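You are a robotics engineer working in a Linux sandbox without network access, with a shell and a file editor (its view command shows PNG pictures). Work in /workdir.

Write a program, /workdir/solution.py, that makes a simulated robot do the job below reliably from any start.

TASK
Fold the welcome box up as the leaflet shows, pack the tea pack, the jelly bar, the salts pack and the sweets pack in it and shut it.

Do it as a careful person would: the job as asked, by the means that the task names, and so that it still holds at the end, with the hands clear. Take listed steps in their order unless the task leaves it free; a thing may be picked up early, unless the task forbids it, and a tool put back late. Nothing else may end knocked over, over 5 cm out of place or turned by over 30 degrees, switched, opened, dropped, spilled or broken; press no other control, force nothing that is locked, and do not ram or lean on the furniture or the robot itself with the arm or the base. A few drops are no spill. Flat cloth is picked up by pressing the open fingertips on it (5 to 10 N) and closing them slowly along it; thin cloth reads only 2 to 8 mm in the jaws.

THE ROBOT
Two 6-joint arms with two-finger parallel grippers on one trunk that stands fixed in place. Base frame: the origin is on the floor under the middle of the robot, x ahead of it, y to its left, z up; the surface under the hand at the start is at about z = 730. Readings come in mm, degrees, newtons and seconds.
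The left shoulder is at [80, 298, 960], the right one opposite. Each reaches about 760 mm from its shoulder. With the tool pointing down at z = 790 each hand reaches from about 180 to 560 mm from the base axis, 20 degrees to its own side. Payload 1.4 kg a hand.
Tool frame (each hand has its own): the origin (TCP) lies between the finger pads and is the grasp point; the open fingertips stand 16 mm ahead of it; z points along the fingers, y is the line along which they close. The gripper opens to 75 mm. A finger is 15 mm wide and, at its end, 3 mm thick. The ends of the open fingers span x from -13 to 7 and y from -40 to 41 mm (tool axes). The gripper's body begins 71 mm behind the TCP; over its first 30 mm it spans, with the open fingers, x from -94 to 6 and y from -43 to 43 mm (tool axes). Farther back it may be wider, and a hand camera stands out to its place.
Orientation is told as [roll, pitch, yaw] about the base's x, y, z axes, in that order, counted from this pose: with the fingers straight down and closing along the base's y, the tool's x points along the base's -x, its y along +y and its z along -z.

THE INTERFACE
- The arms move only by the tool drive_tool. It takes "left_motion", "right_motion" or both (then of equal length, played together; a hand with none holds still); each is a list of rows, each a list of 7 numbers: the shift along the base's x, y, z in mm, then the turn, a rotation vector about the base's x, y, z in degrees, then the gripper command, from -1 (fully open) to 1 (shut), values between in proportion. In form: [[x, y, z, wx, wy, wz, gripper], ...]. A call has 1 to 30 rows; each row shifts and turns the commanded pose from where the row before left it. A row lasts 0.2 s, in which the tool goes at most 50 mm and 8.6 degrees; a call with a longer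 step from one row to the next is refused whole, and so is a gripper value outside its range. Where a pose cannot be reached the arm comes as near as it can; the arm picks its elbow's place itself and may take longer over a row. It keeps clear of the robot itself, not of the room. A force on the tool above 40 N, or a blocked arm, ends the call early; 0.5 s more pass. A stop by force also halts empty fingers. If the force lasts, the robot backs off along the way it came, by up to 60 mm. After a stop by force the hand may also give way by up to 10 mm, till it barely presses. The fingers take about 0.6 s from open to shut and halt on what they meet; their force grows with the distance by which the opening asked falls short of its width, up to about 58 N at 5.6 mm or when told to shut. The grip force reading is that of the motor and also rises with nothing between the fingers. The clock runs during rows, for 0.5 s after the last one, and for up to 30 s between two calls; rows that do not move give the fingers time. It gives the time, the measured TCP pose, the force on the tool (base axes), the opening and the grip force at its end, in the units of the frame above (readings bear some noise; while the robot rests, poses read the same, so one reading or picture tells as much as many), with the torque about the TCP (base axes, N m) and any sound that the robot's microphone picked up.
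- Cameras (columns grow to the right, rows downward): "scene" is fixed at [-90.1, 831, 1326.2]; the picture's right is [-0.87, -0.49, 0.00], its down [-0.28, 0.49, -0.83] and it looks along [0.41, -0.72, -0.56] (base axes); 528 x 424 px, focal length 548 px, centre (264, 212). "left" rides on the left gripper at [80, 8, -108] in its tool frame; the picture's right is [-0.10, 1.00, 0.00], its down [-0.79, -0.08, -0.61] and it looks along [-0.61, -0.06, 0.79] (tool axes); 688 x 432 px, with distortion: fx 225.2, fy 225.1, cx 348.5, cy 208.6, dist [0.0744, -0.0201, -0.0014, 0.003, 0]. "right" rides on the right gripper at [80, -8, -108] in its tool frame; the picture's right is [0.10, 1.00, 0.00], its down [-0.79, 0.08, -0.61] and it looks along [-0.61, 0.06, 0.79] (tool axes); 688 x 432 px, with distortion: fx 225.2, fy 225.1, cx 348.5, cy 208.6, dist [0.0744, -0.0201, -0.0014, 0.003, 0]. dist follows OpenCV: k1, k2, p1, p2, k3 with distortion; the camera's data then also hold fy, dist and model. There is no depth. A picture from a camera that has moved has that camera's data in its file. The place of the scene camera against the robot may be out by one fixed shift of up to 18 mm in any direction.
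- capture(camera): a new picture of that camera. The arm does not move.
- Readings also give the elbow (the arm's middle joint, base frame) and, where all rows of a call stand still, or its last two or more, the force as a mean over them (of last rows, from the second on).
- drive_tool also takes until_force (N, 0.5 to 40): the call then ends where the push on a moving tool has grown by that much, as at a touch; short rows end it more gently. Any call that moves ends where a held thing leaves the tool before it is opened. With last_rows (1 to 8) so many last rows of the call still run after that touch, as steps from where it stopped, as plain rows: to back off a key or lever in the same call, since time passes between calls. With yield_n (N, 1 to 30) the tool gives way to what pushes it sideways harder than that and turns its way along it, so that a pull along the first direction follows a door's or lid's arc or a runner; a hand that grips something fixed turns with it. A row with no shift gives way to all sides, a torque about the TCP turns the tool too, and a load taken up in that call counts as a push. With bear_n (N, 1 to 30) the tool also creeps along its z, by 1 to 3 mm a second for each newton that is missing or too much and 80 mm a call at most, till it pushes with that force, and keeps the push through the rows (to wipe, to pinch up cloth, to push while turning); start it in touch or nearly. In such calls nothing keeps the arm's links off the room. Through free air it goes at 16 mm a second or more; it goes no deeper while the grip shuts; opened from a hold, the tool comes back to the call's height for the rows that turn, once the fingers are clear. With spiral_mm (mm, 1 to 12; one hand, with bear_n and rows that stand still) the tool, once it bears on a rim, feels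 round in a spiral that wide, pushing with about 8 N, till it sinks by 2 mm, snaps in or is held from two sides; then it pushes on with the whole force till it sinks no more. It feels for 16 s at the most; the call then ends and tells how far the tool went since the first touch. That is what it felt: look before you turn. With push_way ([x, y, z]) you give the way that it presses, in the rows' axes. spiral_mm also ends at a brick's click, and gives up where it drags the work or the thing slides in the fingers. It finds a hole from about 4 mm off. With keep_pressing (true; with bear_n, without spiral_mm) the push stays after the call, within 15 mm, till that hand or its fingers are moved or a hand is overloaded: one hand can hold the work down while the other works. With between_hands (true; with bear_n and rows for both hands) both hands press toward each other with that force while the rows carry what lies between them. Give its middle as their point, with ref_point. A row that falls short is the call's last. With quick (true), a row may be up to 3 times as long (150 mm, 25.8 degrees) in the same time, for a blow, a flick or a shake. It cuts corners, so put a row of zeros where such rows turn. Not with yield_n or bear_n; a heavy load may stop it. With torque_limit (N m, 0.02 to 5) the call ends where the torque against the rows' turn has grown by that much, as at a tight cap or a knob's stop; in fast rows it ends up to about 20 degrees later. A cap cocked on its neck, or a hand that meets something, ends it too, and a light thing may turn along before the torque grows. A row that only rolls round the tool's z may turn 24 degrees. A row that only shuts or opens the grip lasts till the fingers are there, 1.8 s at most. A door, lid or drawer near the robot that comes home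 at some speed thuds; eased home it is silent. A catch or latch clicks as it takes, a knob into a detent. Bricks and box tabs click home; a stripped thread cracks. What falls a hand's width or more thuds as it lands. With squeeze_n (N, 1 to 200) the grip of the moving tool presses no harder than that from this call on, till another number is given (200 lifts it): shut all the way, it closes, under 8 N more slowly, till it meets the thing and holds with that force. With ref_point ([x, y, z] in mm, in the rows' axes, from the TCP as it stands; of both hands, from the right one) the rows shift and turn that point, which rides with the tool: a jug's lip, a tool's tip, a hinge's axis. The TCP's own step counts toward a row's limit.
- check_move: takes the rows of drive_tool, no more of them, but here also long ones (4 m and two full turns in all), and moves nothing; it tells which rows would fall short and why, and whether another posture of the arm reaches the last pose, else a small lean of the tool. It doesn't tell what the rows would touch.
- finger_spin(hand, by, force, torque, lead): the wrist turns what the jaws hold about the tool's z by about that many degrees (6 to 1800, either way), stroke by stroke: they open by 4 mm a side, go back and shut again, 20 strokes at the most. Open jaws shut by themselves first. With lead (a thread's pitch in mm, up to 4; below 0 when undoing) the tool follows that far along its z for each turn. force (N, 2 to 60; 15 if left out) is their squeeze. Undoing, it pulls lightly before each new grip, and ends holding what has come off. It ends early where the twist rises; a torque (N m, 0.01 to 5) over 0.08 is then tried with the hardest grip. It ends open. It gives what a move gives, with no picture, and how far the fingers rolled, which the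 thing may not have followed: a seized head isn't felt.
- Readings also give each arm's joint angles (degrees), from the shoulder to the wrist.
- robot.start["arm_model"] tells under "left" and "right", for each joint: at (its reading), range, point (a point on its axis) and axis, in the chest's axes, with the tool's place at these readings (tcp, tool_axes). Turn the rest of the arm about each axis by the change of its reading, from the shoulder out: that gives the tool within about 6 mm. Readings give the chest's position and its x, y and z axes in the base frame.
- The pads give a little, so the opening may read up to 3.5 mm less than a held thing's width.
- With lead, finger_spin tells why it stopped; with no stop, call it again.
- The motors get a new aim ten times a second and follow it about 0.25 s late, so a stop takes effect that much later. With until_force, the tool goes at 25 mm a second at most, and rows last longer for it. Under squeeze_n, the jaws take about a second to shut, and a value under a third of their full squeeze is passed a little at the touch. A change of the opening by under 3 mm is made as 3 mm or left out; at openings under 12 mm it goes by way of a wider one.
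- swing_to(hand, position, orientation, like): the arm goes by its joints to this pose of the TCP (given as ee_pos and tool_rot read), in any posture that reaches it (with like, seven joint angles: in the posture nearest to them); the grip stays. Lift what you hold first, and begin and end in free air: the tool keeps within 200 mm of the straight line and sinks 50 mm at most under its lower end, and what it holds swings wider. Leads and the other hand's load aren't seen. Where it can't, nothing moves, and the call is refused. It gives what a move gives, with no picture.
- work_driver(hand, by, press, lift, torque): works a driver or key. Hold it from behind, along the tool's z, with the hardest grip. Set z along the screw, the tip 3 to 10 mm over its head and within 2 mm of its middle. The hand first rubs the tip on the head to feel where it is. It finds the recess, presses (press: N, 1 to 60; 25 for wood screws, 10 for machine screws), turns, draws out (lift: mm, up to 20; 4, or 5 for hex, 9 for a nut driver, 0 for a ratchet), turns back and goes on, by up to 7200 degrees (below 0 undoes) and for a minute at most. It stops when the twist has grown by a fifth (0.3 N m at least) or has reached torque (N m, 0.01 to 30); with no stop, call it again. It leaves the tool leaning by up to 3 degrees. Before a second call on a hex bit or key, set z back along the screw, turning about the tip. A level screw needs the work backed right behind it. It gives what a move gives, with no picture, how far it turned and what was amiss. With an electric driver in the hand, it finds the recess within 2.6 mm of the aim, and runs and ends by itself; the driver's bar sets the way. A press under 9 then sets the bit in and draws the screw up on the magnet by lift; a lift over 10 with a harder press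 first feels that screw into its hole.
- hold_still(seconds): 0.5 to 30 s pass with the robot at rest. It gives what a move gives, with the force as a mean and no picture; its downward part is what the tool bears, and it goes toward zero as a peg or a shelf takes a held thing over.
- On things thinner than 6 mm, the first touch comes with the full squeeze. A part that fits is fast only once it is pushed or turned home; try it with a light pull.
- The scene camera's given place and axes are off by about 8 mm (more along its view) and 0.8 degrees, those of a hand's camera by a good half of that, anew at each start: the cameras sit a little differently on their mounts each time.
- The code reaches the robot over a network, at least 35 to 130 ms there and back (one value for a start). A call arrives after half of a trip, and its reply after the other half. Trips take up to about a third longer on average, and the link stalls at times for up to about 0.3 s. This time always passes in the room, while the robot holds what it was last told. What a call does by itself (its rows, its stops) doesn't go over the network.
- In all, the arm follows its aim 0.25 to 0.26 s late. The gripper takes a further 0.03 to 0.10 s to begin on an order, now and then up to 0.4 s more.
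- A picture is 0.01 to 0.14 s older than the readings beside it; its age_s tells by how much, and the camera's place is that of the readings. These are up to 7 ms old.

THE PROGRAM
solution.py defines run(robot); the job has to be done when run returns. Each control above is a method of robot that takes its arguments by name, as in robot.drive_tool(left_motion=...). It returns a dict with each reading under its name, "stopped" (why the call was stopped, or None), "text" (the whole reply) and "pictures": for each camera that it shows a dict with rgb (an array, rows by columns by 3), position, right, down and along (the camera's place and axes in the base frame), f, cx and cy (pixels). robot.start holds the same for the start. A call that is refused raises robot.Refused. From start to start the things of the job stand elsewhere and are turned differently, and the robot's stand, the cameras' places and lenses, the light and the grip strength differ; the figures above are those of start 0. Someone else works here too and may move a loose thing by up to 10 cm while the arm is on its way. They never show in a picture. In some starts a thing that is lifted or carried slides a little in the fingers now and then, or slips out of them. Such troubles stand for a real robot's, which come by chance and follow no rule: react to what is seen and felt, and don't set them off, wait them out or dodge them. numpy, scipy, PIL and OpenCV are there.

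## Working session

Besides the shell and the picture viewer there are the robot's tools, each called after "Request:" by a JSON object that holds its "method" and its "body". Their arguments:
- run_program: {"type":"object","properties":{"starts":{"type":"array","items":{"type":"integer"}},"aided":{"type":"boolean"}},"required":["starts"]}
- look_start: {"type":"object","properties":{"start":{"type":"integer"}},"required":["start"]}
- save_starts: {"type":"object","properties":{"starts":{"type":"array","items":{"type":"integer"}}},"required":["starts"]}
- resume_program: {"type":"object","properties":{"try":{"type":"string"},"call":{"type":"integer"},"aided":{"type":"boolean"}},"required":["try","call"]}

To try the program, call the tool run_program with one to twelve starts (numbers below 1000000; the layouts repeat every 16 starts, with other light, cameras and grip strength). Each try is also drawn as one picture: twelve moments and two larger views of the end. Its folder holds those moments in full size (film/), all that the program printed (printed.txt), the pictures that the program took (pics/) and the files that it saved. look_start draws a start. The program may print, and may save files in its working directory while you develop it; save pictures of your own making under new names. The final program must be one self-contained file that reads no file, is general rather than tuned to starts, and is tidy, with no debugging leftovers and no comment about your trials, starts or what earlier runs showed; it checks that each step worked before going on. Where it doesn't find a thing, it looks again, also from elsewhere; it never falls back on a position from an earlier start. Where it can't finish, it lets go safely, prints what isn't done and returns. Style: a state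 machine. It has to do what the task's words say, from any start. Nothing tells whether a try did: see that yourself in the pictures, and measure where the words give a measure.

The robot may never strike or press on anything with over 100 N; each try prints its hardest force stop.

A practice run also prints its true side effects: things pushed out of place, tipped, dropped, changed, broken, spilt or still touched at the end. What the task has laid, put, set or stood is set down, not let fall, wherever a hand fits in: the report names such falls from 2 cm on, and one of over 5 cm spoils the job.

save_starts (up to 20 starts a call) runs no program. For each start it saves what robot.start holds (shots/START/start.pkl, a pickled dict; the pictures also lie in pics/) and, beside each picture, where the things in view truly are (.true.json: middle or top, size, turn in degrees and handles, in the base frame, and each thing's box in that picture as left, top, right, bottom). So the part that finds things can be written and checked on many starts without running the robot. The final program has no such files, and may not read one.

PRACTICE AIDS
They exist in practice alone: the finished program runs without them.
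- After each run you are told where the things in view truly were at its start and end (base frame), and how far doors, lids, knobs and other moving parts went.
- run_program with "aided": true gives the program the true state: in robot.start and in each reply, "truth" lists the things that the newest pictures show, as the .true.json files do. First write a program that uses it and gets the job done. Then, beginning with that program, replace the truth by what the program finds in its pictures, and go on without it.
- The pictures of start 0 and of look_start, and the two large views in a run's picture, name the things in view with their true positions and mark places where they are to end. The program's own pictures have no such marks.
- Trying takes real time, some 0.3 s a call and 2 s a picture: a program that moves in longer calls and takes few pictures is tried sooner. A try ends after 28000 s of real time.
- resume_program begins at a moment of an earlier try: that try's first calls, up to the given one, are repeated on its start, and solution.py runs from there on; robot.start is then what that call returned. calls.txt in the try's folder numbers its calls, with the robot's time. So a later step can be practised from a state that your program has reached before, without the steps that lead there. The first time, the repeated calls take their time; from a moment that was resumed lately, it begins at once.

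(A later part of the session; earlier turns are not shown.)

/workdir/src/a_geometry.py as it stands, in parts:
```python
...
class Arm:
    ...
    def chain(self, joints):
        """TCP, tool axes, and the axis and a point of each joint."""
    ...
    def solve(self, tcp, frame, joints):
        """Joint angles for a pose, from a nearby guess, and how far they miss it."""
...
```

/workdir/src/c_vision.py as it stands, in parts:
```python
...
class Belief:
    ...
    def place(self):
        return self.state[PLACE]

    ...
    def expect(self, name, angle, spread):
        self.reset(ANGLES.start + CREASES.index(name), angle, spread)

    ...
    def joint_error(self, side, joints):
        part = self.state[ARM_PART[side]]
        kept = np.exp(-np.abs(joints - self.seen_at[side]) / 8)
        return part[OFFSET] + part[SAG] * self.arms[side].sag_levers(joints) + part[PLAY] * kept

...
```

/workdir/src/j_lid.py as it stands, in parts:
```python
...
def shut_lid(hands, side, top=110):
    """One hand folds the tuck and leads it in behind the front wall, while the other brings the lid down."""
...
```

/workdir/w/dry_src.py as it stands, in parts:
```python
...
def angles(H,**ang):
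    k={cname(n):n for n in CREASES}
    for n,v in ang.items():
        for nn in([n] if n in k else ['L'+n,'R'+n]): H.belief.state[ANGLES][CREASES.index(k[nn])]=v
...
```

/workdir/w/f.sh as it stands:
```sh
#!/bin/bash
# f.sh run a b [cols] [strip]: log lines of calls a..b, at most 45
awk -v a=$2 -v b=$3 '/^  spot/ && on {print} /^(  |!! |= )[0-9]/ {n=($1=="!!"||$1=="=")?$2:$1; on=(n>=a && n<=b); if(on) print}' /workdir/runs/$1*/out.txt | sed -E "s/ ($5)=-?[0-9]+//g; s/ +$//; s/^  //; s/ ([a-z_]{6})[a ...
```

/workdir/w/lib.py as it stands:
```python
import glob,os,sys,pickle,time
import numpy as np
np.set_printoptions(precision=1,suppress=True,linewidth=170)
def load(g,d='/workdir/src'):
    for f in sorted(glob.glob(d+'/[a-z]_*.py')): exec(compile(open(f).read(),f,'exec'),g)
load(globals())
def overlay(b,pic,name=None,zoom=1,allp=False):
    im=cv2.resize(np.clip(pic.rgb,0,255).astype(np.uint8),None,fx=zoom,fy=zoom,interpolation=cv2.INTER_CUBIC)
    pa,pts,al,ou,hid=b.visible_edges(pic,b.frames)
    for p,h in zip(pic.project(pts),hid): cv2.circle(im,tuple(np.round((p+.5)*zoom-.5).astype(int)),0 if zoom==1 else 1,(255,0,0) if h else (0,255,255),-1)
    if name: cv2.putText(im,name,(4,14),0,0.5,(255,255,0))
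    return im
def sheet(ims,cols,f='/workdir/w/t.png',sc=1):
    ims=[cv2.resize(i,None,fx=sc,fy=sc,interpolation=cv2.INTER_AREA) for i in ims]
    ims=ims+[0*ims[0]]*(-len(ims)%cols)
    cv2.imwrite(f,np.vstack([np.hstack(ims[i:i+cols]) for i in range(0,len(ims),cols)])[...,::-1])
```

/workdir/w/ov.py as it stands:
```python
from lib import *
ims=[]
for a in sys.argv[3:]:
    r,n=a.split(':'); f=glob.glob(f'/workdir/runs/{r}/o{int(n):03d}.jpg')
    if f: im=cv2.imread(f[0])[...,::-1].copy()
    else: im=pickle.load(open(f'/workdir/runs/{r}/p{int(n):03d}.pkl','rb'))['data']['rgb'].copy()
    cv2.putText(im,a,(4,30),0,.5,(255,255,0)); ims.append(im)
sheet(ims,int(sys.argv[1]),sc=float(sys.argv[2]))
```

View /workdir/w/t.png

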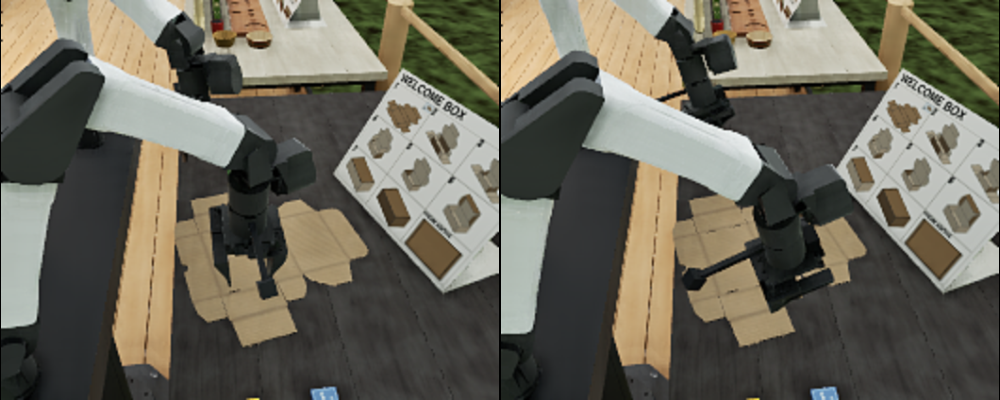

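```bash
cd /workdir; cat src/c_vision.py
```

```text
# ----------------------------------------------------------------------------- pictures

GREY, BROWN = vec(1.04, 1, 0.915), vec(1.13, 1, 0.75)


class Picture:
    """A picture with its lens and the place where its camera is believed to be."""

    def __init__(self, data, side, balance=None):
        self.side = side
        self.raw = data["rgb"].astype(np.float32)
        self.rgb = self.raw * (first_balance(self.raw) if balance is None else balance).astype(np.float32)
        self.height, self.breadth = self.rgb.shape[:2]
        self.focus = vec(data["f"], data.get("fy", data["f"]))
        self.centre = vec(data["cx"], data["cy"])
        self.lens = np.array(data.get("dist", [0.0] * 5), float)
        axes = Rotation.from_matrix(np.array([data["right"], data["down"], data["along"]]).T).as_matrix()
        self.given = np.array(data["position"], float), axes
        self.eye, self.axes = self.given
        self.card = cardness(self.rgb)

    def project(self, points):
        local = (points - self.eye) @ self.axes
        depth = np.maximum(local[..., 2], 1e-3)
        x, y = local[..., 0] / depth, local[..., 1] / depth
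        k1, k2, p1, p2, k3 = self.lens
        r2 = np.minimum(x * x + y * y, 4.0)
        gain = 1 + r2 * (k1 + r2 * (k2 + r2 * k3))
        bent = x * gain + 2 * p1 * x * y + p2 * (r2 + 2 * x * x), y * gain + p1 * (r2 + 2 * y * y) + 2 * p2 * x * y
        return np.stack(bent, axis=-1) * self.focus + self.centre

    def rays(self, pixels):
        matrix = np.array([[self.focus[0], 0, self.centre[0]], [0, self.focus[1], self.centre[1]], [0, 0, 1]])
        flat = cv2.undistortPoints(np.asarray(pixels, np.float64).reshape(-1, 1, 2), matrix, self.lens)[:, 0]
        return np.c_[flat, np.ones(len(flat))] @ self.axes.T

    def shows(self, points, margin=4):
        pixels = self.project(points)
        inside = (pixels > margin) & (pixels < vec(self.breadth, self.height) - margin)
        return inside.all(axis=-1) & (((points - self.eye) @ self.axes)[..., 2] > 20)

    def slopes(self, points):
        """Pixels per mm of a shift of each point along x, y and z."""
        return np.stack([self.project(points + 0.5 * d) - self.project(points - 0.5 * d) for d in (X, Y, Z)], axis=-1)

    def across(self, points, along, outward):
        """The direction across each edge in the picture, and the pixels that a mm along x, y and z goes that way."""
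        slopes = self.slopes(points)
        tangent = np.einsum("nij,nj->ni", slopes, along)
        across = np.c_[-tangent[:, 1], tangent[:, 0]] / np.linalg.norm(tangent, axis=1)[:, None]
        pulls = np.einsum("ni,nij->nj", across, slopes)
        sense = np.sign(np.sum(pulls * outward, axis=1))[:, None]
        return across * sense, pulls * sense

    def find_edges(self, points, across, reach, inner):
        """Search across each edge for where the card ends or, at an inner edge, where its shade changes."""
        reach = reach[:, None]
        steps = np.arange(-np.ceil(reach.max()) - 3, np.ceil(reach.max()) + 3.01, 0.5)
        spots = self.project(points)[:, None] + across[:, None] * steps[:, None]
        red, card, steps = sample(self.rgb[..., 0], spots), sample(self.card, spots) > 0.5, steps[6:-6]
        drop = np.abs(red[:, 4:-8] - red[:, 8:-4]) * card[:, :-12] * (card[:, 12:] == inner[:, None])
        drop *= np.abs(steps) <= reach
        best = np.argmax(drop * np.exp(-(steps / reach) ** 2), axis=1)
        peak = drop[np.arange(len(best)), best]
        near = np.maximum(drop - 0.6 * peak[:, None], 0) * (np.abs(steps - steps[best][:, None]) < 2.1)
        return (near @ steps) / (near.sum(axis=1) + 1e-9), peak > 10

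    def on_level(self, pixels, height):
        """Where the rays of these pixels come down to that height."""
        rays = self.rays(pixels)
        return self.eye + rays * ((height - self.eye[2]) / np.minimum(rays[:, 2], -1e-3))[:, None]


class Sketch:
    """A small, undistorted copy of a picture: 1 where it shows card, -1 where not, 0 where it can't tell."""

    FOCUS, CENTRE = 70.0, vec(105, 66)

    def __init__(self, picture, belief):
        self.eye, self.axes = picture.eye, picture.axes
        grid = np.stack(np.meshgrid(*(np.arange(2 * half) for half in self.CENTRE)), axis=-1)
        points = self.eye + 400 * np.c_[(grid.reshape(-1, 2) - self.CENTRE) / self.FOCUS, np.ones(grid.size // 2)] @ self.axes.T
        pixels = picture.project(points)
        votes = (2 * sample(picture.card, pixels) - 1) * picture.shows(points) * ~belief.behind_hands(picture, points)
        floor = picture.on_level(pixels, TABLE)[:, 0] < belief.table_edge
        self.votes = np.where(floor, np.minimum(votes, 0), votes).reshape(grid.shape[:2])

    def score(self, corners):
        local = (corners - self.eye) @ self.axes
        pixels = np.round(8 * (self.CENTRE + self.FOCUS * local[:, :2] / np.maximum(local[:, 2:], 10))).astype(np.int32)
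        mask = np.zeros(self.votes.shape, np.uint8)
        for first, last in OUTLINE_SPANS:
            cv2.fillConvexPoly(mask, pixels[first:last], 1, shift=3)
        around = cv2.dilate(mask, np.ones((7, 7))) > mask
        return self.votes[mask > 0].sum() - 2 * np.maximum(self.votes[around], 0).sum()


def sample(image, pixels):
    return ndimage.map_coordinates(image, [pixels[..., 1], pixels[..., 0]], order=1, mode="nearest")


def ramp(value, low, high):
    return np.clip((value - low) / (high - low), 0, 1)


def first_balance(rgb):
    """Channel gains that take out the colour cast, judged by the dim, nearly grey pixels."""
    top, bottom = rgb.max(axis=-1), rgb.min(axis=-1)
    grey = rgb[(top > 40) & (top < 110) & (bottom > 0.68 * top)]
    gains = GREY / grey.mean(axis=0) if len(grey) > 500 else np.ones(3)
    return gains / gains[1]


def cardness(rgb):
    """From 0 to 1: how much each pixel looks like brown card, in light or shade."""
    red, green, blue = np.moveaxis(cv2.GaussianBlur(rgb, (0, 0), 0.8), -1, 0)
    warm = (red - blue) / (red + 25)
    hue = (green - blue) / np.maximum(red - blue, 1)
    return ramp(warm, 0.14, 0.22) * ramp(warm, 0.66, 0.56) * ramp(hue, 0.3, 0.42) * ramp(hue, 1.0, 0.88)


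# ----------------------------------------------------------------------------- what is believed

OFFSET, SAG, PLAY, MOUNT = slice(0, 6), slice(6, 12), slice(12, 18), slice(18, 24)
ARM_PART = {LEFT: slice(0, 24), RIGHT: slice(24, 48)}
PLACE, ANGLES = slice(48, 52), slice(52, 52 + len(CREASES))
PLAY_SPREAD = 0.4


class Belief:
    """Kalman filter over the errors of both arms and their cameras, the carton's place and its folds."""

    def __init__(self, arms):
        self.arms = arms
        arm = [2.5] * 5 + [4.0] + [0.01, 0.2, 0.3, 0.6, 0.6, 0.3] + [PLAY_SPREAD] * 6 + [4.0] * 3 + [0.5] * 3
        self.cov = np.diag(np.r_[arm, arm, 30, 30, 2, 10, [0.1] * len(CREASES)] ** 2)
        self.state = np.zeros(len(self.cov))
        self.state[PLACE][2] = TABLE + CARD / 2
        self.table_edge = -np.inf
        self.seen_at = {side: arms[side].joints for side in SIDES}

    # -- the carton

    @property
    def place(self):
        return self.state[PLACE]

    @property
    def frames(self):
        return fold(self.place, self.state[ANGLES])

    def angle(self, name):
        return self.state[ANGLES][CREASES.index(name)]

    def spread(self, name):
        index = ANGLES.start + CREASES.index(name)
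        return np.sqrt(self.cov[index, index])

    def reset(self, index, value, spread):
        self.state[index] = value
        self.cov[index, :] = self.cov[:, index] = 0
        self.cov[index, index] = spread ** 2

    def expect(self, name, angle, spread):
        self.reset(ANGLES.start + CREASES.index(name), angle, spread)

    def expect_place(self, x, y, yaw, shift, twist):
        for index, value, spread in ((0, x, shift), (1, y, shift), (3, yaw, twist)):
            self.reset(PLACE.start + index, value, spread)

    def loosen(self, shift, twist):
        for index, spread in ((0, shift), (1, shift), (3, twist)):
            self.cov[PLACE.start + index, PLACE.start + index] += spread ** 2

    # -- the arms

    def joint_error(self, side, joints):
        part = self.state[ARM_PART[side]]
        kept = np.exp(-np.abs(joints - self.seen_at[side]) / 8)
        return part[OFFSET] + part[SAG] * self.arms[side].sag_levers(joints) + part[PLAY] * kept

    def true_pose(self, side):
        arm = self.arms[side]
        return arm.chain(arm.joints + self.joint_error(side, arm.joints))[:2]

    def forget_play(self, side):
        """The play of a joint is a new one after it has moved."""
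        joints = self.arms[side].joints
        kept = np.ones(len(self.state))
        kept[ARM_PART[side]][PLAY] = np.exp(-np.abs(joints - self.seen_at[side]) / 8) * 0.9
        self.state *= kept
        self.cov = self.cov * np.outer(kept, kept) + np.diag((1 - kept ** 2) * PLAY_SPREAD ** 2)
        self.seen_at[side] = joints

    def aim(self, picture):
        """Put the picture's camera where it truly is."""
        side, mount = picture.side, self.state[ARM_PART[picture.side]][MOUNT]
        (tcp, frame), (true_tcp, true_frame) = self.arms[side].chain(self.arms[side].joints)[:2], self.true_pose(side)
        picture.eye = true_tcp + true_frame @ (frame.T @ (picture.given[0] - tcp) + mount[:3])
        picture.axes = true_frame @ turn(mount[3:]) @ frame.T @ picture.given[1]

    def camera_jacobian(self, picture, points, pulls, riding=False):
        """Change of pulls . point with the state, as the camera sees it; riding points move with the tool."""
        side, arm, jac = picture.side, self.arms[picture.side], np.zeros((len(points), len(self.state)))
        _, frame, axes, pivots = arm.chain(arm.joints + self.joint_error(side, arm.joints))
        part = jac[:, ARM_PART[side]]
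        if not riding:
            swing = -np.radians(np.einsum("nji,ni->nj", np.cross(axes, points[:, None] - pivots), pulls))
            part[:, OFFSET] = part[:, PLAY] = swing
            part[:, SAG] = swing * arm.sag_levers(arm.joints)
        part[:, MOUNT] = -np.c_[pulls @ frame, np.radians(np.cross(points - picture.eye, pulls) @ frame)]
        return jac

    def carton_jacobian(self, frames, panels, points, pulls):
        jac = np.zeros((len(points), len(self.state)))
        jac[:, PLACE] = np.c_[pulls, np.radians(np.cross(points - self.place[:3], pulls)[:, 2])]
        for index, name in enumerate(CREASES):
            axis, pivot = crease_line(frames, name)
            jac[:, ANGLES.start + index] = np.radians(np.cross(points - pivot, pulls) @ axis) * MOVED_BY[panels, index]
        return jac

    def correct(self, prior, jac, misses, weights):
        """One Gauss-Newton step; returns the covariance that goes with it."""
        cov = np.linalg.inv(np.linalg.inv(self.cov) + (jac.T * weights) @ jac)
        self.state = prior + cov @ (jac.T * weights) @ (misses + jac @ (self.state - prior))
        return (cov + cov.T) / 2

    # -- measuring

    def visible_edges(self, picture, frames):
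        """The edge samples that show: their panel, point, two directions, and whether card lies behind."""
        panels, slot = EDGE_PANEL, EDGE_SLOT
        axes = np.array([frame[0] for frame in frames.values()])[panels]
        origins = np.array([frame[1] for frame in frames.values()])[panels]
        points = np.einsum("nij,nj->ni", axes, EDGE_POINT) + origins
        normals = np.einsum("nij,nj->ni", axes, EDGE_NORMAL)
        along = np.cross(axes[:, :, 2], normals)
        outward = np.cross(along, points - picture.eye)
        outward *= (np.sign(np.sum(outward * normals, axis=1)) / np.linalg.norm(outward, axis=1))[:, None]
        points = points + axes[:, :, 2] * (np.sign(np.sum(outward * axes[:, :, 2], axis=1)) * CARD / 2)[:, None]
        beside = np.minimum(*(first_hit(frames, picture.eye, points + d * outward, panels) for d in (0.3, 2.5)))
        gap = (beside - 1) * np.linalg.norm(points - picture.eye, axis=1)
        free = (gap > np.where(slot, -4, 10)) & picture.shows(points)
        free[free] = ~self.behind_hands(picture, points[free])
        return panels[free], points[free], along[free], outward[free], (np.isfinite(gap) & ~slot)[free]

    def fit(self, picture):
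        """Fit the carton's edges to the picture; returns how many points of its outline agree, and of how many."""
        self.forget_play(picture.side)
        prior, cov, agree = self.state.copy(), self.cov, np.zeros(0, bool)
        for share in (2.5, 1.6, 0.9, 0.5, 0.25, 0.1, 0.0):
            self.aim(picture)
            frames = self.frames
            panels, points, along, outward, inner = self.visible_edges(picture, frames)
            if len(points) < 10:
                break
            across, pulls = picture.across(points, along, outward)
            jac = self.camera_jacobian(picture, points, pulls) + self.carton_jacobian(frames, panels, points, pulls)
            reach = np.clip(share * np.sqrt(np.sum(jac @ self.cov * jac, axis=1)), 2.5, 40)
            misses, found = picture.find_edges(points, across, reach, inner)
            found &= ~inner | (reach < 9)
            start = self.state.copy()
            for _ in range(4):
                left = misses - jac @ (self.state - start)
                weights = found / (1 + (left / (reach / 4)) ** 2) / np.where(inner, 2.5, 1.5) ** 2
                cov = self.correct(prior, jac, left, weights)
            agree = (found & (np.abs(left) < 1.5))[~inner]
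        self.cov = cov
        self.aim(picture)
        return int(agree.sum()), len(agree)

    def support(self, pictures, angles):
        """How well the pictures bear out the carton's edges with these folds; each spot of a picture counts once."""
        frames, score = fold(self.place, angles), 0.0
        for picture in pictures:
            _, points, along, outward, inner = self.visible_edges(picture, frames)
            if len(points):
                across, pixels = picture.across(points, along, outward)[0], picture.project(points)
                found = picture.find_edges(points, across, np.full(len(points), 2.0), inner)[1]
                bare = sample(picture.card, pixels - 3 * across) < 0.5
                _, cell, crowd = np.unique(pixels // 5 @ (1, 1000), return_inverse=True, return_counts=True)
                score += np.sum(np.where(found, 1, np.where(bare, -1, -0.2)) / crowd[cell])
        return score

    def search(self, pictures, creases=(), places=None):
        """Match the carton's silhouette, from each of these places and over the whole swing of these creases."""
        sketches = [Sketch(picture, self) for picture in pictures]
        indices, expected = [4 + CREASES.index(crease) for crease in creases], self.state[PLACE.start:].copy()

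        def score(guess):
            frames = fold(guess[:4], guess[4:]).values()
            corners = np.vstack([outline @ axes.T + origin for outline, (axes, origin) in zip(OUTLINES, frames)])
            return sum(sketch.score(corners) for sketch in sketches) - 0.3 * np.abs(guess - expected)[4:].sum()

        def climb(guess, steps, movable):
            best = score(guess)
            for step in steps:
                moves = [sign * step / (1 if index < 2 else 2) * np.eye(len(guess))[index]
                         for index in movable for sign in SIDES]
                for _ in range(6):
                    before = best
                    for move in moves:
                        trial = score(guess + move)
                        if trial > best:
                            best, guess = trial, guess + move
                    if best == before:
                        break
            return guess

        def refine(guess):
            for _ in range(2):
                for index in indices:
                    swings = [np.r_[guess[:index], angle, guess[index + 1:]] for angle in range(0, 113, 8)]
                    guess = max([guess] + swings, key=score)
                guess = climb(guess, (12, 6, 3), [0, 1, 3])
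            return climb(guess, (8, 4, 2), [0, 1, 3] + indices)

        guesses = [climb(np.r_[x, y, expected[2], yaw, expected[4:]], (32, 16), (0, 1, 3)) for x, y, yaw in places or []]
        guess = max(map(refine, [expected] + sorted(guesses, key=score)[-2:]), key=score)
        guess[3] = wrap(guess[3])
        self.expect_place(*guess[[0, 1, 3]], 6, 2.5)
        for crease, index in zip(creases, indices):
            self.expect(crease, guess[index], 7)

    def review(self, pictures, creases=(), places=None, needed=0.3):
        """Find the carton and these folds anew; False, and nothing is learnt, if too little of its outline agrees."""
        before, expected = (self.state.copy(), self.cov.copy()), self.state[ANGLES].copy()
        self.search(pictures, creases, places)
        for index in range(ANGLES.start, ANGLES.stop):
            self.cov[index, index] += 1.0
        state, cov = self.state.copy(), self.cov.copy()
        for picture in pictures:
            self.fit(picture)
        for index in map(CREASES.index, creases):
            angles = self.state[ANGLES]
            swings = [np.r_[angles[:index], angle, angles[index + 1:]] for angle in (angles[index], *range(-24, 115, 3))]
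            scores = [self.support(pictures, swing) - min(0.2 * abs(swing[index] - expected[index]), 5) for swing in swings]
            if max(scores) > scores[0] + 1:
                self.state[ANGLES] = swings[np.argmax(scores)]
            cov[ANGLES.start + index, ANGLES.start + index] = 3 ** 2
        self.state[:PLACE.start], self.cov = state[:PLACE.start], cov
        agree, total = np.sum([self.fit(picture) for picture in pictures], axis=0)
        self.agreement = agree / max(total, 60)
        if self.agreement < needed:
            self.state, self.cov = before
        return self.agreement >= needed

    def note_floor(self, pictures):
        """The wooden floor in front of the table looks like card."""
        for x in range(120, 330, 6):
            points = np.array([(x, y, TABLE) for y in range(-600, 601, 20)])
            card = np.hstack([sample(picture.card, picture.project(points[picture.shows(points)])) for picture in pictures])
            if len(card) > 20 and card.mean() > 0.6:
                self.table_edge = max(self.table_edge, x + 20)

    def behind_hands(self, picture, points):
        """Which points the fingers or the hands' bodies may hide."""
        hidden = np.zeros(len(points), bool)
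        rays = points - picture.eye
        lengths = np.linalg.norm(rays, axis=1)
        for side in SIDES:
            tcp, frame = self.true_pose(side)
            half = self.arms[side].width / 2
            balls = [(-3 - 0.45 * d, s * (half + 2 + 0.16 * d), 15 - d, 5 + 0.33 * d)
                     for s in SIDES for d in (0, 5, 11, 18, 27, 38, 52, 68)]
            balls += [(-35, y, -85, 48) for y in (-25, 25)] + [(-44, 0, z, 45) for z in (-130, -170, -210)]
            balls = np.array(balls + [(80, 0, -108, 35)] * int(np.linalg.norm(tcp - picture.eye) > 170))
            centres = tcp + balls[:, :3] @ frame.T - picture.eye
            depth = np.clip(rays @ centres.T / lengths[:, None], 0, lengths[:, None])
            gap = np.sum(centres ** 2, axis=1) - 2 * depth * (rays @ centres.T) / lengths[:, None] + depth ** 2
            hidden |= (gap < balls[:, 3] ** 2).any(axis=1)
        return hidden

    def fit_fingertips(self, picture):
        """Where the fingertips show against card, they tell how the camera sits on the hand."""
        side, (tcp, frame) = picture.side, self.true_pose(picture.side)
        for finger in SIDES:
            point = tcp + frame @ (SEEN_TIP + finger * (self.arms[side].width / 2 + 1.0) * Y)
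            self.aim(picture)
            pixel, found = picture.project(point), find_fingertip(picture, picture.project(point))
            if found is not None:
                jac = self.camera_jacobian(picture, np.array([point] * 2), picture.slopes(point), riding=True)
                if (found - pixel) @ np.linalg.solve(jac @ self.cov @ jac.T + np.eye(2), found - pixel) < 12:
                    self.cov = self.correct(self.state.copy(), jac, found - pixel, np.ones(2))


def find_fingertip(picture, pixel, size=24, zoom=4):
    """The top of the dark point that reaches into a window of card from below."""
    left, top = np.round(pixel).astype(int) - size
    window = np.s_[top:top + 2 * size, left:left + 2 * size]
    red = cv2.resize(picture.rgb[window][..., 0], None, fx=zoom, fy=zoom, interpolation=cv2.INTER_CUBIC)
    labels, _ = ndimage.label(red < (np.percentile(red, 3) + np.median(red)) / 2)
    bottom = labels[-1][labels[-1] > 0]
    if not len(bottom):
        return None
    rows, columns = np.nonzero(labels == np.bincount(bottom).argmax())
    found = (vec(columns[rows < rows.min() + 1.5 * zoom].mean(), rows.min()) + 0.5) / zoom - 0.5 + (left, top)
    around = found + 6 * np.array([(-1.2, 0.6), (-1, 0), (-0.7, -0.7), (0, -1), (0.7, -0.7), (1, 0), (1.2, 0.6)])
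    return found if rows.min() > 2 * zoom and sample(picture.card, around).min() > 0.5 else None
```

```bash
cd /workdir; python3 w/ov.py 2 0.8 084_start0:428 084_start0:437 084_start0:418 084_start0:487
```

```text
(no output)
```

View /workdir/w/t.png

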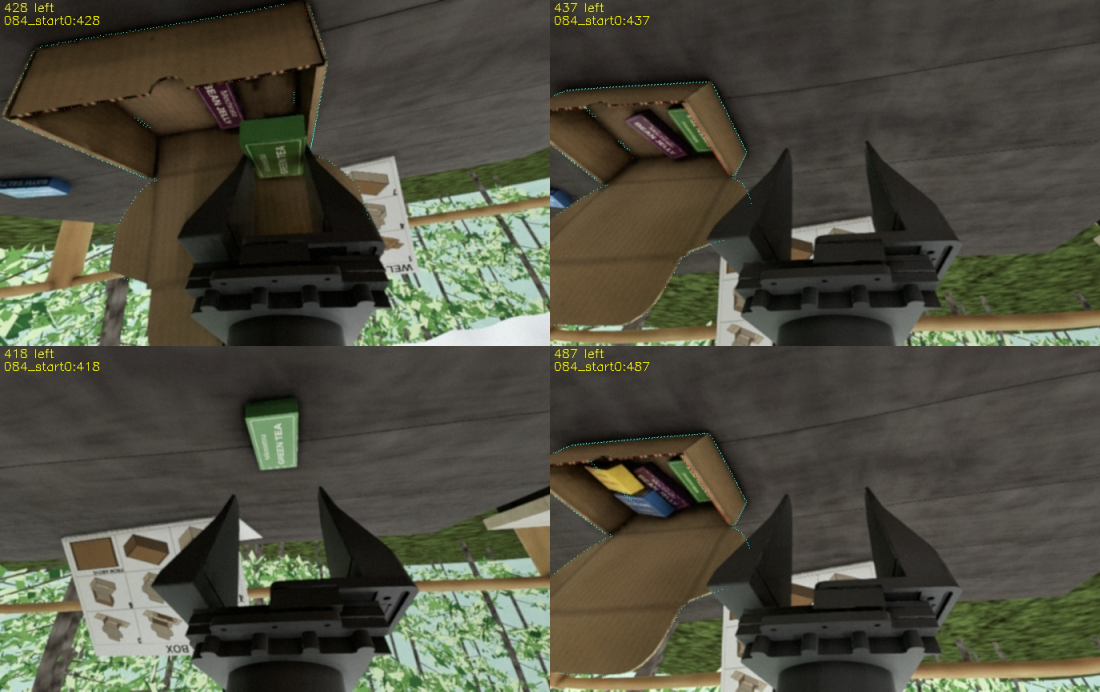

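```bash
cd /workdir; E=1 N=60 bash w/f.sh 084 489 544 165 'LFE|LIW|LOW|LWT|RFE|RIW|ROW|RWT|LBE|RBE|FW|BW'
```

```text
489 park:20 l(-36 243 129) e(-1 3 -1) F(-1 1 0) w60.9 | r(-36 243 129) e(-1 -3 -1) F(-1 0 0) w60.1 B(386 0 0)-4 RLW=-12
490 roll_w:25 l(60 164 180) e(0 3 -1) F(-2 -1 0) w49.1 | r(73 161 183) e(-3 -1 2) F(-1 0 0) w51.0 B(386 0 0)-4 RLW=-12
491 roll_w:27 look l d (2 -1 1) err (0 5 1)
492 roll_w:27 look r d (3 2 3) err (0 5 0)
493 roll_w:28 l(60 118 137) e(2 3 1) F(2 1 0) w49.1 | r(63 117 139) e(-1 -2 3) F(1 1 0) w51.0 B(386 0 0)-4 RLW=-12
494 roll_w:29 l(58 119 134) e(0 4 -2) F(-1 1 0) w1.3 | r(62 117 137) e(-2 -3 1) F(0 1 0) w1.3 B(387 1 0)-5 RLW=-12
495 roll_w:32 l(34 106 135) e(-1 1 -2) F(0 -1 1) w1.3 | r(33 106 138) e(-3 -2 1) F(0 1 2) w1.3 B(390 2 0)-5 LLW=51 RLW=47
496 roll_w:32 l(31 65 133) e(-2 -5 -3) F(0 -1 -1) w1.3 | r(33 106 138) e(-3 -1 1) F(1 1 1) w1.3 B(391 3 0)-6 LLW=120 RLW=47
497 roll_w:32 l(31 99 135) e(0 1 -2) F(2 -1 1) w1.3 | r(29 98 139) e(-2 0 2) F(-1 0 1) w1.3 B(392 3 0)-6 LLW=68 RLW=61
498 roll_w:32 l(32 105 135) e(-2 3 -2) F(0 -1 0) w1.3 | r(33 67 139) e(0 3 2) F(0 0 1) w1.3 B(392 2 0)-4 LLW=56 RLW=118
499 roll_w:32 l(31 99 134) e(-1 1 -2) F(0 -1 0) w1.3 | r(31 98 138) e(0 0 2) F(1 1 1) w1.3 B(393 3 0)-5 LLW=66 RLW=64
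500 roll_w:34 l(-4 117 178) e(2 1 -3) F(2 -1 0) w24.2 | r(-3 118 183) e(2 -2 2) F(0 0 0) w24.4 B(393 3 0)-5 LLW=62 RLW=61
501 inspec:61 l(-35 242 130) e(0 2 0) F(-2 0 0) w59.8 | r(-36 242 130) e(-1 -1 0) F(-1 0 0) w60.3 B(393 3 0)-5 LLW=62 RLW=61
= 502 review 0.87  err (0 3 0) LLW~63/62 RLW~61/61
504 park:20 l(-34 242 128) e(1 2 -2) F(0 0 0) w59.8 | r(-36 242 130) e(-1 -2 0) F(-1 -1 1) w60.3 B(393 3 0)-5 LLW=62 RLW=61
505 flatte:49 l(24 175 117) e(-2 2 0) F(-2 -1 0) w44.9 | r(25 176 118) e(-2 -2 2) F(0 0 1) w45.8 B(393 3 0)-5 LLW=62 RLW=61
506 flatte:51 look l d (2 -1 2) err (0 3 1)
507 flatte:51 look r d (2 0 2) err (0 4 0)
508 flatte:52 l(23 122 112) e(-2 4 -4) F(1 0 0) w44.9 | r(22 120 115) e(-4 -2 -2) F(-2 1 0) w45.8 B(393 3 0)-5 LLW=62 RLW=61
509 flatte:53 l(47 54 118) e(-1 4 2) F(-1 0 -1) w9.5 | r(46 50 121) e(-2 0 5) F(-2 -1 0) w9.9 B(392 3 0)-5 LLW=169 RLW=170
511 flatte:56 l(19 158 117) e(-2 2 0) F(-1 -1 0) w49.5 | r(21 159 117) e(-1 -2 0) F(0 0 0) w49.7 B(393 3 0)-5 LLW=96 RLW=96
512 inspec:61 l(-36 244 129) e(-1 4 -1) F(2 0 1) w58.5 | r(-37 243 131) e(-3 -3 1) F(-2 -1 0) w58.7 B(393 3 0)-5 LLW=96 RLW=96
= 513 review 0.87  err (0 4 0) LID~-3/nan LLW~98/96 RLW~95/96
515 park:20 l(-36 244 130) e(0 4 0) F(0 0 0) w58.5 | r(-36 242 131) e(-1 -1 1) F(1 0 -1) w58.7 B(393 3 0)-5 LLW=96 RLW=96
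516 shut_l:82 l(-12 225 167) e(-1 5 -3) F(2 0 0) w58.5 | r(-3 184 250) e(-3 -3 0) F(-1 0 -1) w49.7 B(393 3 0)-5 LLW=96 RLW=96
517 shut_l:84 r(61 31 246) e(-1 -2 1) F(-2 -1 -1) w49.7 B(393 3 0)-5 LLW=96 RLW=96
518 shut_l:85 look r d (2 -1 4) err (-1 4 0)
519 shut_l:86 r(61 8 205) e(-1 -4 3) F(-2 -1 0) w49.7 B(393 3 0)-5 LLW=96 RLW=96
520 shut_l:87 r(61 8 204) e(-1 -4 1) F(-1 0 -1) w1.1 B(393 3 0)-5 LLW=96 RLW=96 TF=3
521 shut_l:88 r(59 8 202) e(-3 -4 0) F(0 -2 8) w1.1 B(393 3 0)-5 LLW=96 RLW=96 TF=3
522 shut_l:89 r(18 7 178) e(-3 -3 -3) F(0 1 6) w1.1 B(393 3 0)-5 LLW=96 RLW=96 TF=69
523 shut_l:93 r(14 8 161) e(-5 -4 -7) F(-2 0 5) w13.0 B(393 3 0)-5 LID=4 LLW=96 RLW=96 TF=96
524 shut_l:93 r(4 13 135) e(-9 -8 -17) F(0 0 2) w40.3 B(393 2 0)-5 LID=7 LLW=96 RLW=96 TF=128
525 shut_l:93 r(-23 27 112) e(-13 -22 -26) F(-2 0 -1) w40.3 B(393 2 0)-5 RLW=96 TF=65
526 shut_l:94 l(59 15 110) e(-2 1 2) F(-3 1 0) B(393 2 0)-5 LLW=96 RLW=96 TF=65
527 shut_l:96 l(29 19 100) e(-13 6 -1) F(1 0 0) B(376 0 0)4 LID=3 LLW=96 RLW=96 TF=64
528 shut_l:98 r(-22 20 116) e(4 -16 -7) F(-1 -1 0) w40.3 | l(9 21 93) e(-23 9 -4) F(2 0 1) B(356 -4 0)11 LLW=96 RLW=96 TF=63
529 shut_l:98 r(-26 17 105) e(12 -14 0) F(-1 0 1) w40.0 | l(6 22 87) e(-18 10 -4) F(-2 1 0) B(355 -4 0)11 LLW=96 RLW=96 TF=63
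530 shut_l:98 r(-29 14 94) e(17 -12 8) F(-1 -1 1) w40.0 | l(5 22 83) e(-14 9 -2) F(3 0 2) B(354 -4 0)11 LID=3 LLW=96 RLW=96 TF=63
531 shut_l:98 r(-31 8 84) e(19 -6 15) F(-3 -3 1) w40.0 | l(3 23 77) e(-11 10 -1) F(5 -1 4) B(352 -4 0)10 LID=4 LLW=96 RLW=96 TF=61
532 shut_l:98 r(-26 6 70) e(25 -5 17) F(-1 -1 0) w40.3 | l(-8 25 63) e(-19 12 -8) F(2 -1 0) B(341 -5 0)13 LID=4 LLW=95 RLW=96
533 shut_l:100 r(-75 5 67) e(3 -2 1) F(1 1 0) w40.3 | l(0 24 59) e(-10 11 -11) F(1 0 0) B(334 -5 0)13 LLW=95
534 shut_l:102 l(3 25 44) e(-6 12 -11) F(-1 0 6) B(334 -5 0)13 LLW=95
535 shut_l:107 r(-50 21 78) e(-9 -1 -2) F(-4 0 1) B(334 -5 0)13 LID=-3 LLW=95 RLW=96 TF=84
536 shut_l:108 r(-69 47 26) e(-31 -25 -29) F(-1 3 4) B(334 -5 0)13 LLW=95
537 shut_l:109 l(4 47 130) e(-3 3 -5) F(0 0 0) | r(-40 52 133) e(-3 -2 -2) F(0 1 1) B(334 -5 0)13 LLW=95 RLW=96 TF=52
538 inspec:61 l(-36 242 128) e(-1 3 -2) F(1 0 0) w60.3 | r(-37 243 130) e(-3 -3 0) F(1 1 -1) w59.8 B(335 -5 0)13 LLW=95 RLW=86
= 539 review 0.13 LOST err (57 12 -18) LID~90/nan TF~90/nan RLW~95/86
541 inspec:61 l(-30 190 133) e(-1 5 -2) F(0 -1 0) w60.3 | r(-29 187 135) e(-1 -2 0) F(1 0 0) w59.8 B(335 -5 0)13 LLW=95 RLW=86
= 542 review 0.91  err (-1 5 0) TF~90/nan RLW~94/86
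544 park:20 l(-36 244 128) e(-2 3 -2) F(2 -2 -1) w60.3 | r(-38 239 130) e(-3 0 0) F(0 0 0) w59.8 B(335 -5 0)13 LLW=95 RLW=86
```

```bash
cd /workdir; cat w/lib.py | head -40; cat w/dry.py | head -60; ls w/*.py | tr '\n' ' '
```

```text
import glob,os,sys,pickle,time
import numpy as np
np.set_printoptions(precision=1,suppress=True,linewidth=170)
def load(g,d='/workdir/src'):
    for f in sorted(glob.glob(d+'/[a-z]_*.py')): exec(compile(open(f).read(),f,'exec'),g)
load(globals())
def overlay(b,pic,name=None,zoom=1,allp=False):
    im=cv2.resize(np.clip(pic.rgb,0,255).astype(np.uint8),None,fx=zoom,fy=zoom,interpolation=cv2.INTER_CUBIC)
    pa,pts,al,ou,hid=b.visible_edges(pic,b.frames)
    for p,h in zip(pic.project(pts),hid): cv2.circle(im,tuple(np.round((p+.5)*zoom-.5).astype(int)),0 if zoom==1 else 1,(255,0,0) if h else (0,255,255),-1)
    if name: cv2.putText(im,name,(4,14),0,0.5,(255,255,0))
    return im
def sheet(ims,cols,f='/workdir/w/t.png',sc=1):
    ims=[cv2.resize(i,None,fx=sc,fy=sc,interpolation=cv2.INTER_AREA) for i in ims]
    ims=ims+[0*ims[0]]*(-len(ims)%cols)
    cv2.imwrite(f,np.vstack([np.hstack(ims[i:i+cols]) for i in range(0,len(ims),cols)])[...,::-1])
"""offline stand-in: kinematics, flat rendering, clearance"""
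import sys; sys.path.insert(0,'/workdir/w')
import aid,json
from aid import *
from scipy.spatial import ConvexHull
from matplotlib_free import inside
def parts(w):
    P={}
    for s in(1,-1):
        P[f'tip{s}']=[(x,s*(w/2+t),z) for xs,T,z in(((6.5,-8.5),3,14.5),((6.5,-18),7,-.5)) for x in xs for t in(0,T)]
        P[f'fin{s}']=[(x,s*(w/2+t),z) for xs,T,z in(((6.5,-18),7,-.5),((6.5,-55),22,-60),((6.5,-55),22,-71)) for x in xs for t in(0,T)]
        P[f'web{s}']=[(x,s*(w/2+t),z) for x,z in((-38,-30),(-94,-66),(-94,-71),(-38,-71)) for t in(0,8)]
    P['stalk']=[(x+a,b,z+a) for x,z in((-14,-140),(75,-125)) for a in(-5,5) for b in(-6,6)]+[(-14,0,-130)]
    P['body']=[(x,y,z) for x in(6,-94) for y in(-43,43) for z in(-71,-101)]
    P['cam']=[(80+x,y,-108+z) for x in(-15,15) for y in(-24,24) for z in(-15,15)]
    P['wrist']=[(-44+32*cosd(a),32*sind(a),z) for a in range(0,360,45) for z in(-101,-210)]
    return {k:np.array(v,float) for k,v in P.items()}
GRID={}
for n,(_,_,_,o) in PANELS.items():
    o=np.array(o,float); g=np.mgrid[o[:,0].min():o[:,0].max():4,o[:,1].min():o[:,1].max():4].reshape(2,-1).T
    e=np.vstack([np.linspace(a,b,int(np.linalg.norm(b-a)/2)+2) for a,b in zip(o,np.roll(o,-1,0))])
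    g=np.vstack([g[inside(o,g)],e]); GRID[n]=np.c_[g,np.zeros(len(g))]
_eq={}
def eqs(w):
    w=round(w)
    if w not in _eq: _eq[w]={k:(ConvexHull(v).equations,v) for k,v in parts(w).items()}
    return _eq[w]
IGN=set(); TOL=[2]; QUIET=[0]; WORST=[]
def clash(H,tcp,fr,w):
    out={}; F=H.F
    for k,(E,v) in eqs(w).items():
        z=(tcp+v@fr.T)[:,2].min()-730
        if z<(-2 if k[:3]=="tip" else TOL[0]+4): out[k[:3]+'/table']=z
        for n,g in GRID.items():
            if n in IGN and k[:3] in('tip','fin','web'): continue
            if k[:3]=='tip' and abs(F[n][0][2,2])>.99 and (g[0]@F[n][0].T+F[n][1])[2]<736: continue
            p=(g@F[n][0].T+F[n][1]-tcp)@fr
            p=p[(np.abs(p-v.mean(0))<np.ptp(v,axis=0)/2+8).all(1)]
            if len(p):
                d=(p@E[:,:3].T+E[:,3]).max(1).min()
                if d<TOL[0]: kk=k[:3]+'/'+(cname(n) if n!='base' else 'base'); out[kk]=min(d,out.get(kk,99))
    return out
def axis(tcp,fr): return tcp+np.array([(-44,0,z) for z in(-85,-130,-170,-210)])@fr.T
def segs(H,s,j,g):
    a=H.arms[s]; _,_,ax,pv=a.chain(j); j=j+np.cross(ax,g.point-pv)@g.push/STIFFNESS
    tcp,fr,ax,pv=a.chain(j); wc=pv[5]+ax[5]*((pv[4]-pv[5])@ax[5]); d=ax[4]*np.sign(ax[4]@(wc-pv[2])); L=lambda a,b: np.linspace(a,b,8)
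    return dict(motor=L(wc,wc+60*d),axis=L(wc,tcp+fr@vec(-44,0,-86)),body=L(tcp+fr@vec(-94,0,-86),tcp+fr@vec(6,0,-86)),fore=L(pv[2],pv[3]),cam=L(tcp+fr@vec(0,0,-130),tcp+fr@vec(80,0,-108)))

class Fake:
    class Refused(Exception): pass
    def __init__(s,k):
        s.start=pickle.load(open(f'/workdir/shots/{k}/start.pkl','rb')); s.arms={h:Arm(h,s.start) for h in SIDES}
        T={t['name']:t for c in('left','right','scene') for t in (lambda T:T if isinstance(T,list) else T['things'])(json.load(open(f'/workdir/shots/{k}/pics/000_{c}.true.json')))}
        t=T['welcome box']; s.place=vec(*t['centre'][:2],730.8,wrap(t['yaw']+90)); s.ang=np.zeros(len(CREASES)); s.t=0; s.job=None; s.follow=False
        s.packs=all_packs(); s.held={}; s.cmd={h:s.arms[h].pose for h in SIDES}; s.w={h:75. for h in SIDES}; s.cam={}
        for p in s.packs: p.place=vec(*T[p.name]['centre'][:2],T[p.name]['yaw'])
        for h in SIDES:
            P=Picture(s.start['pictures'][NAME[h]],h); tcp,fr=s.arms[h].pose; s.cam[h]=(fr.T@(P.eye-tcp),fr.T@P.axes)
    def reply(s,**k):
        r=dict(stopped=None,text='',time_s=s.t,**k)
w/aid.py w/dry.py w/dry_src.py w/e1.py w/ed.py w/film.py w/lib.py w/matplotlib_free.py w/ov.py w/pk.py w/pnp.py w/rp.py w/rr.py w/sh.py w/sheet.py w/sl.py w/summ.py w/tp.py w/v1.py w/v2.py w/v3.py w/v4.py w/v5.py w/x1.py w/x2.py 
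```

```bash
cd /workdir; cat > w/mg.py <<'EOF'
"""joint margins of a routine's goals, offline"""
import sys; sys.path.insert(0,'/workdir/w')
from aid import *
import copy
def job_at(run,n):
    m=pickle.load(open(glob.glob(f'/workdir/runs/{run}*/mark_{n}.pkl')[0],'rb'))
    return m
class Stub(Hands):
    def move(s,paths,*a,**k):
        for side,path in paths.items():
            arm=s.arms[side]
            for g in (path if isinstance(path,list) else [path]):
                lim=arm.limits; arm.limits=lim+(-25,25); arm.limits[2,0]=5
                true,miss=arm.solve(g.tcp,g.frame,arm.joints); arm.limits=lim
                j=true-(s.belief.joint_error(side,true) if s.err else 0)
                _,_,ax,pv=arm.chain(true); told=j+np.cross(ax,g.point-pv)@g.push/STIFFNESS
                m=np.minimum(told-lim[:,0],lim[:,1]-told); cam=g.tcp+g.frame@CAMERA
                s.log.append((m.min()-miss,int(m.argmin()),side,sys._getframe(1).f_lineno,told,cam))
                arm.joints=j; arm.width=max(g.width,1.5); s.goal[side]=g
    def look(s,side): pass
    def wait(s,t): pass
    def settle(s,*a): pass
    def press_on(s,*a): pass
def margins(m,f,place,err=False,angles={}):
    s=Stub.__new__(Stub); s.__dict__.update(pickle.loads(m['job'][0])); s.log=[]; s.err=err
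    s.belief.place[[0,1,3]]=place
    for k,v in angles.items(): s.belief.expect(k,v,1)
    try: f(s)
    except Interrupted: pass
    return s.log
def table(m,f,xs,yaws,y=0,**k):
    for x in xs:
        row=[]
        for yaw in yaws:
            w=min(margins(m,f,(x,y,yaw),**k),key=lambda r:r[0]); row.append(f"{w[0]:4.0f} j{w[1]}{'lr'[w[2]<0]}@{w[3]:<3}")
        print(x,' | '.join(row))
EOF
cd w; cat > x1.py <<'EOF'
from mg import *
m=job_at('084',515)
for r in margins(m,lambda h:shut_lid(h,RIGHT),(393,3,-5),True): print(f'{r[0]:.0f} j{r[1]} {r[2]} @{r[3]}',r[4].round(),r[5].round())
for y in (-30,0,30):
    print(y); table(m,lambda h:shut_lid(h,RIGHT),(350,370,390,410),(-15,-5,5,15),y)
EOF
python3 x1.py
```

```text
40 j3 1 @82 [ 11.  15. 102.  48.  88.  12.] [300. 232. 999.]
23 j3 -1 @82 [  8.   6.  98.  65.  51. -76.] [ 366. -311. 1027.]
18 j3 -1 @84 [ 29.  36.  54.  70.  66. -55.] [ 441. -156. 1045.]
25 j2 -1 @86 [ 32.  38.  61.  60.  66. -52.] [ 444. -131. 1002.]
25 j2 -1 @87 [ 32.  38.  61.  60.  66. -52.] [ 444. -131. 1002.]
25 j3 -1 @88 [ 32.  40.  62.  63.  68. -52.] [ 444. -131. 1002.]
42 j3 -1 @89 [ 36.  28.  85.  46.  75. -51.] [ 415. -128. 1000.]
56 j3 -1 @89 [ 40.  20. 100.  32.  83. -52.] [ 395. -127.  994.]
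62 j2 -1 @89 [ 44.  15. 113.  17.  91. -53.] [ 377. -125.  984.]
50 j2 -1 @89 [ 48.  12. 125.   1. 100. -57.] [ 361. -124.  971.]
41 j2 -1 @89 [ 52.  14. 134. -18. 108. -63.] [ 348. -122.  955.]
34 j2 -1 @89 [ 55.  20. 141. -40. 115. -70.] [ 339. -122.  937.]
35 j2 -1 @93 [ 55.  20. 140. -35. 113. -67.] [ 337. -122.  932.]
36 j2 -1 @93 [ 54.  19. 139. -30. 111. -64.] [ 337. -122.  927.]
36 j2 -1 @93 [ 55.  19. 139. -31. 111. -62.] [ 332. -121.  917.]
36 j2 -1 @93 [ 55.  20. 139. -30. 110. -60.] [ 326. -121.  906.]
42 j2 -1 @93 [ 53.  15. 133. -11. 102. -52.] [ 322. -120.  915.]
48 j2 -1 @93 [ 51.  15. 127.   2.  95. -47.] [ 319. -120.  918.]
8 j3 1 @94 [  5.  44.  66.  80.  58. -84.] [481. 332. 940.]
14 j3 1 @94 [ 15.  50.  61.  74.  57. -73.] [490. 251. 914.]
7 j2 1 @94 [ 28.  60.  43.  74.  56. -57.] [481. 132. 910.]
21 j2 1 @96 [ 29.  53.  57.  66.  56. -56.] [462. 134. 903.]
19 j3 1 @96 [ 30.  54.  57.  69.  56. -56.] [462. 134. 903.]
49 j2 -1 @98 [ 50.  15. 125.   2.  93. -45.] [ 308. -119.  909.]
20 j3 1 @98 [ 30.  52.  63.  68.  55. -55.] [453. 135. 899.]
47 j2 -1 @98 [ 52.  16. 128.  -3.  95. -43.] [ 296. -118.  890.]
23 j3 1 @98 [ 31.  50.  67.  65.  55. -54.] [445. 135. 894.]
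44 j2 -1 @98 [ 53.  18. 131.  -9.  96. -43.] [ 289. -117.  871.]
26 j3 1 @98 [ 31.  49.  71.  62.  55. -54.] [439. 136. 887.]
43 j2 -1 @98 [ 53.  20. 132. -14.  97. -43.] [ 285. -117.  855.]
29 j3 1 @98 [ 31.  49.  73.  59.  56. -54.] [435. 136. 881.]
43 j2 -1 @98 [ 53.  23. 132. -19.  98. -43.] [ 284. -117.  838.]
31 j3 1 @98 [ 31.  49.  75.  57.  56. -54.] [432. 136. 874.]
41 j2 -1 @100 [ 56.  23. 134. -15.  94. -41.] [ 278. -116.  839.]
39 j2 -1 @100 [ 59.  19. 136. -13.  96. -38.] [ 259. -115.  851.]
34 j3 1 @100 [ 31.  49.  75.  54.  57. -54.] [432. 137. 872.]
34 j3 1 @100 [ 31.  49.  75.  54.  57. -54.] [432. 137. 872.]
36 j3 1 @102 [ 31.  50.  77.  52.  58. -55.] [430. 137. 864.]
39 j3 1 @102 [ 31.  52.  78.  49.  60. -55.] [430. 137. 858.]
45 j2 -1 @107 [ 52.  14. 130.   1.  90. -41.] [ 284. -133.  889.]
49 j2 -1 @107 [ 48.  19. 126.   0.  88. -45.] [ 315. -133.  879.]
47 j2 -1 @108 [ 48.  23. 128.  -5.  88. -45.] [ 316. -133.  854.]
44 j2 -1 @108 [ 48.  27. 131.   4.  86. -44.] [ 316. -133.  854.]
37 j3 1 @109 [ 31.  49.  76.  51.  56. -54.] [430. 137. 858.]
23 j3 1 @109 [ 28.  40.  72.  65.  56. -58.] [430. 167. 938.]
47 j2 -1 @109 [ 48.  23. 128.  -5.  88. -45.] [ 316. -133.  854.]
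49 j2 -1 @109 [ 44.   7. 126.  12.  86. -48.] [ 316. -163.  934.]
-30
350    8 j2l@94  |   17 j3l@94  |    9 j3r@82  |   -2 j3r@82 
370  -15 j2l@94  |   12 j2l@94  |    8 j3r@82  |   -4 j3r@82 
390 -549 j2l@109 |   -5 j2l@94  |    6 j3r@82  |   -7 j3r@82 
410  -32 j2l@94  |  -28 j2l@94  |   -0 j2r@84  |  -28 j2r@84 
0
350    9 j3l@94  |   15 j3l@94  |   13 j3r@82  |    2 j3r@82 
370    6 j2l@94  |   12 j3l@94  |   12 j3r@82  |   -1 j3r@82 
390  -23 j2l@94  |    8 j3l@94  |    6 j2r@84  |  -25 j2r@84 
410 -547 j2l@109 |  -14 j2l@94  |  -22 j2r@84  | -713 j3r@89 
30
350    8 j3l@94  |   13 j3l@94  |   16 j3r@84  |    4 j2r@84 
370    4 j3l@94  |   10 j3l@94  |    9 j2r@84  |  -23 j2r@84 
390    0 j3l@94  |    6 j3l@94  |   -8 j2r@84  | -700 j3r@89 
410  -26 j2l@94  |   -1 j2r@84  | -690 j3r@89  |  -33 j2r@84 
```

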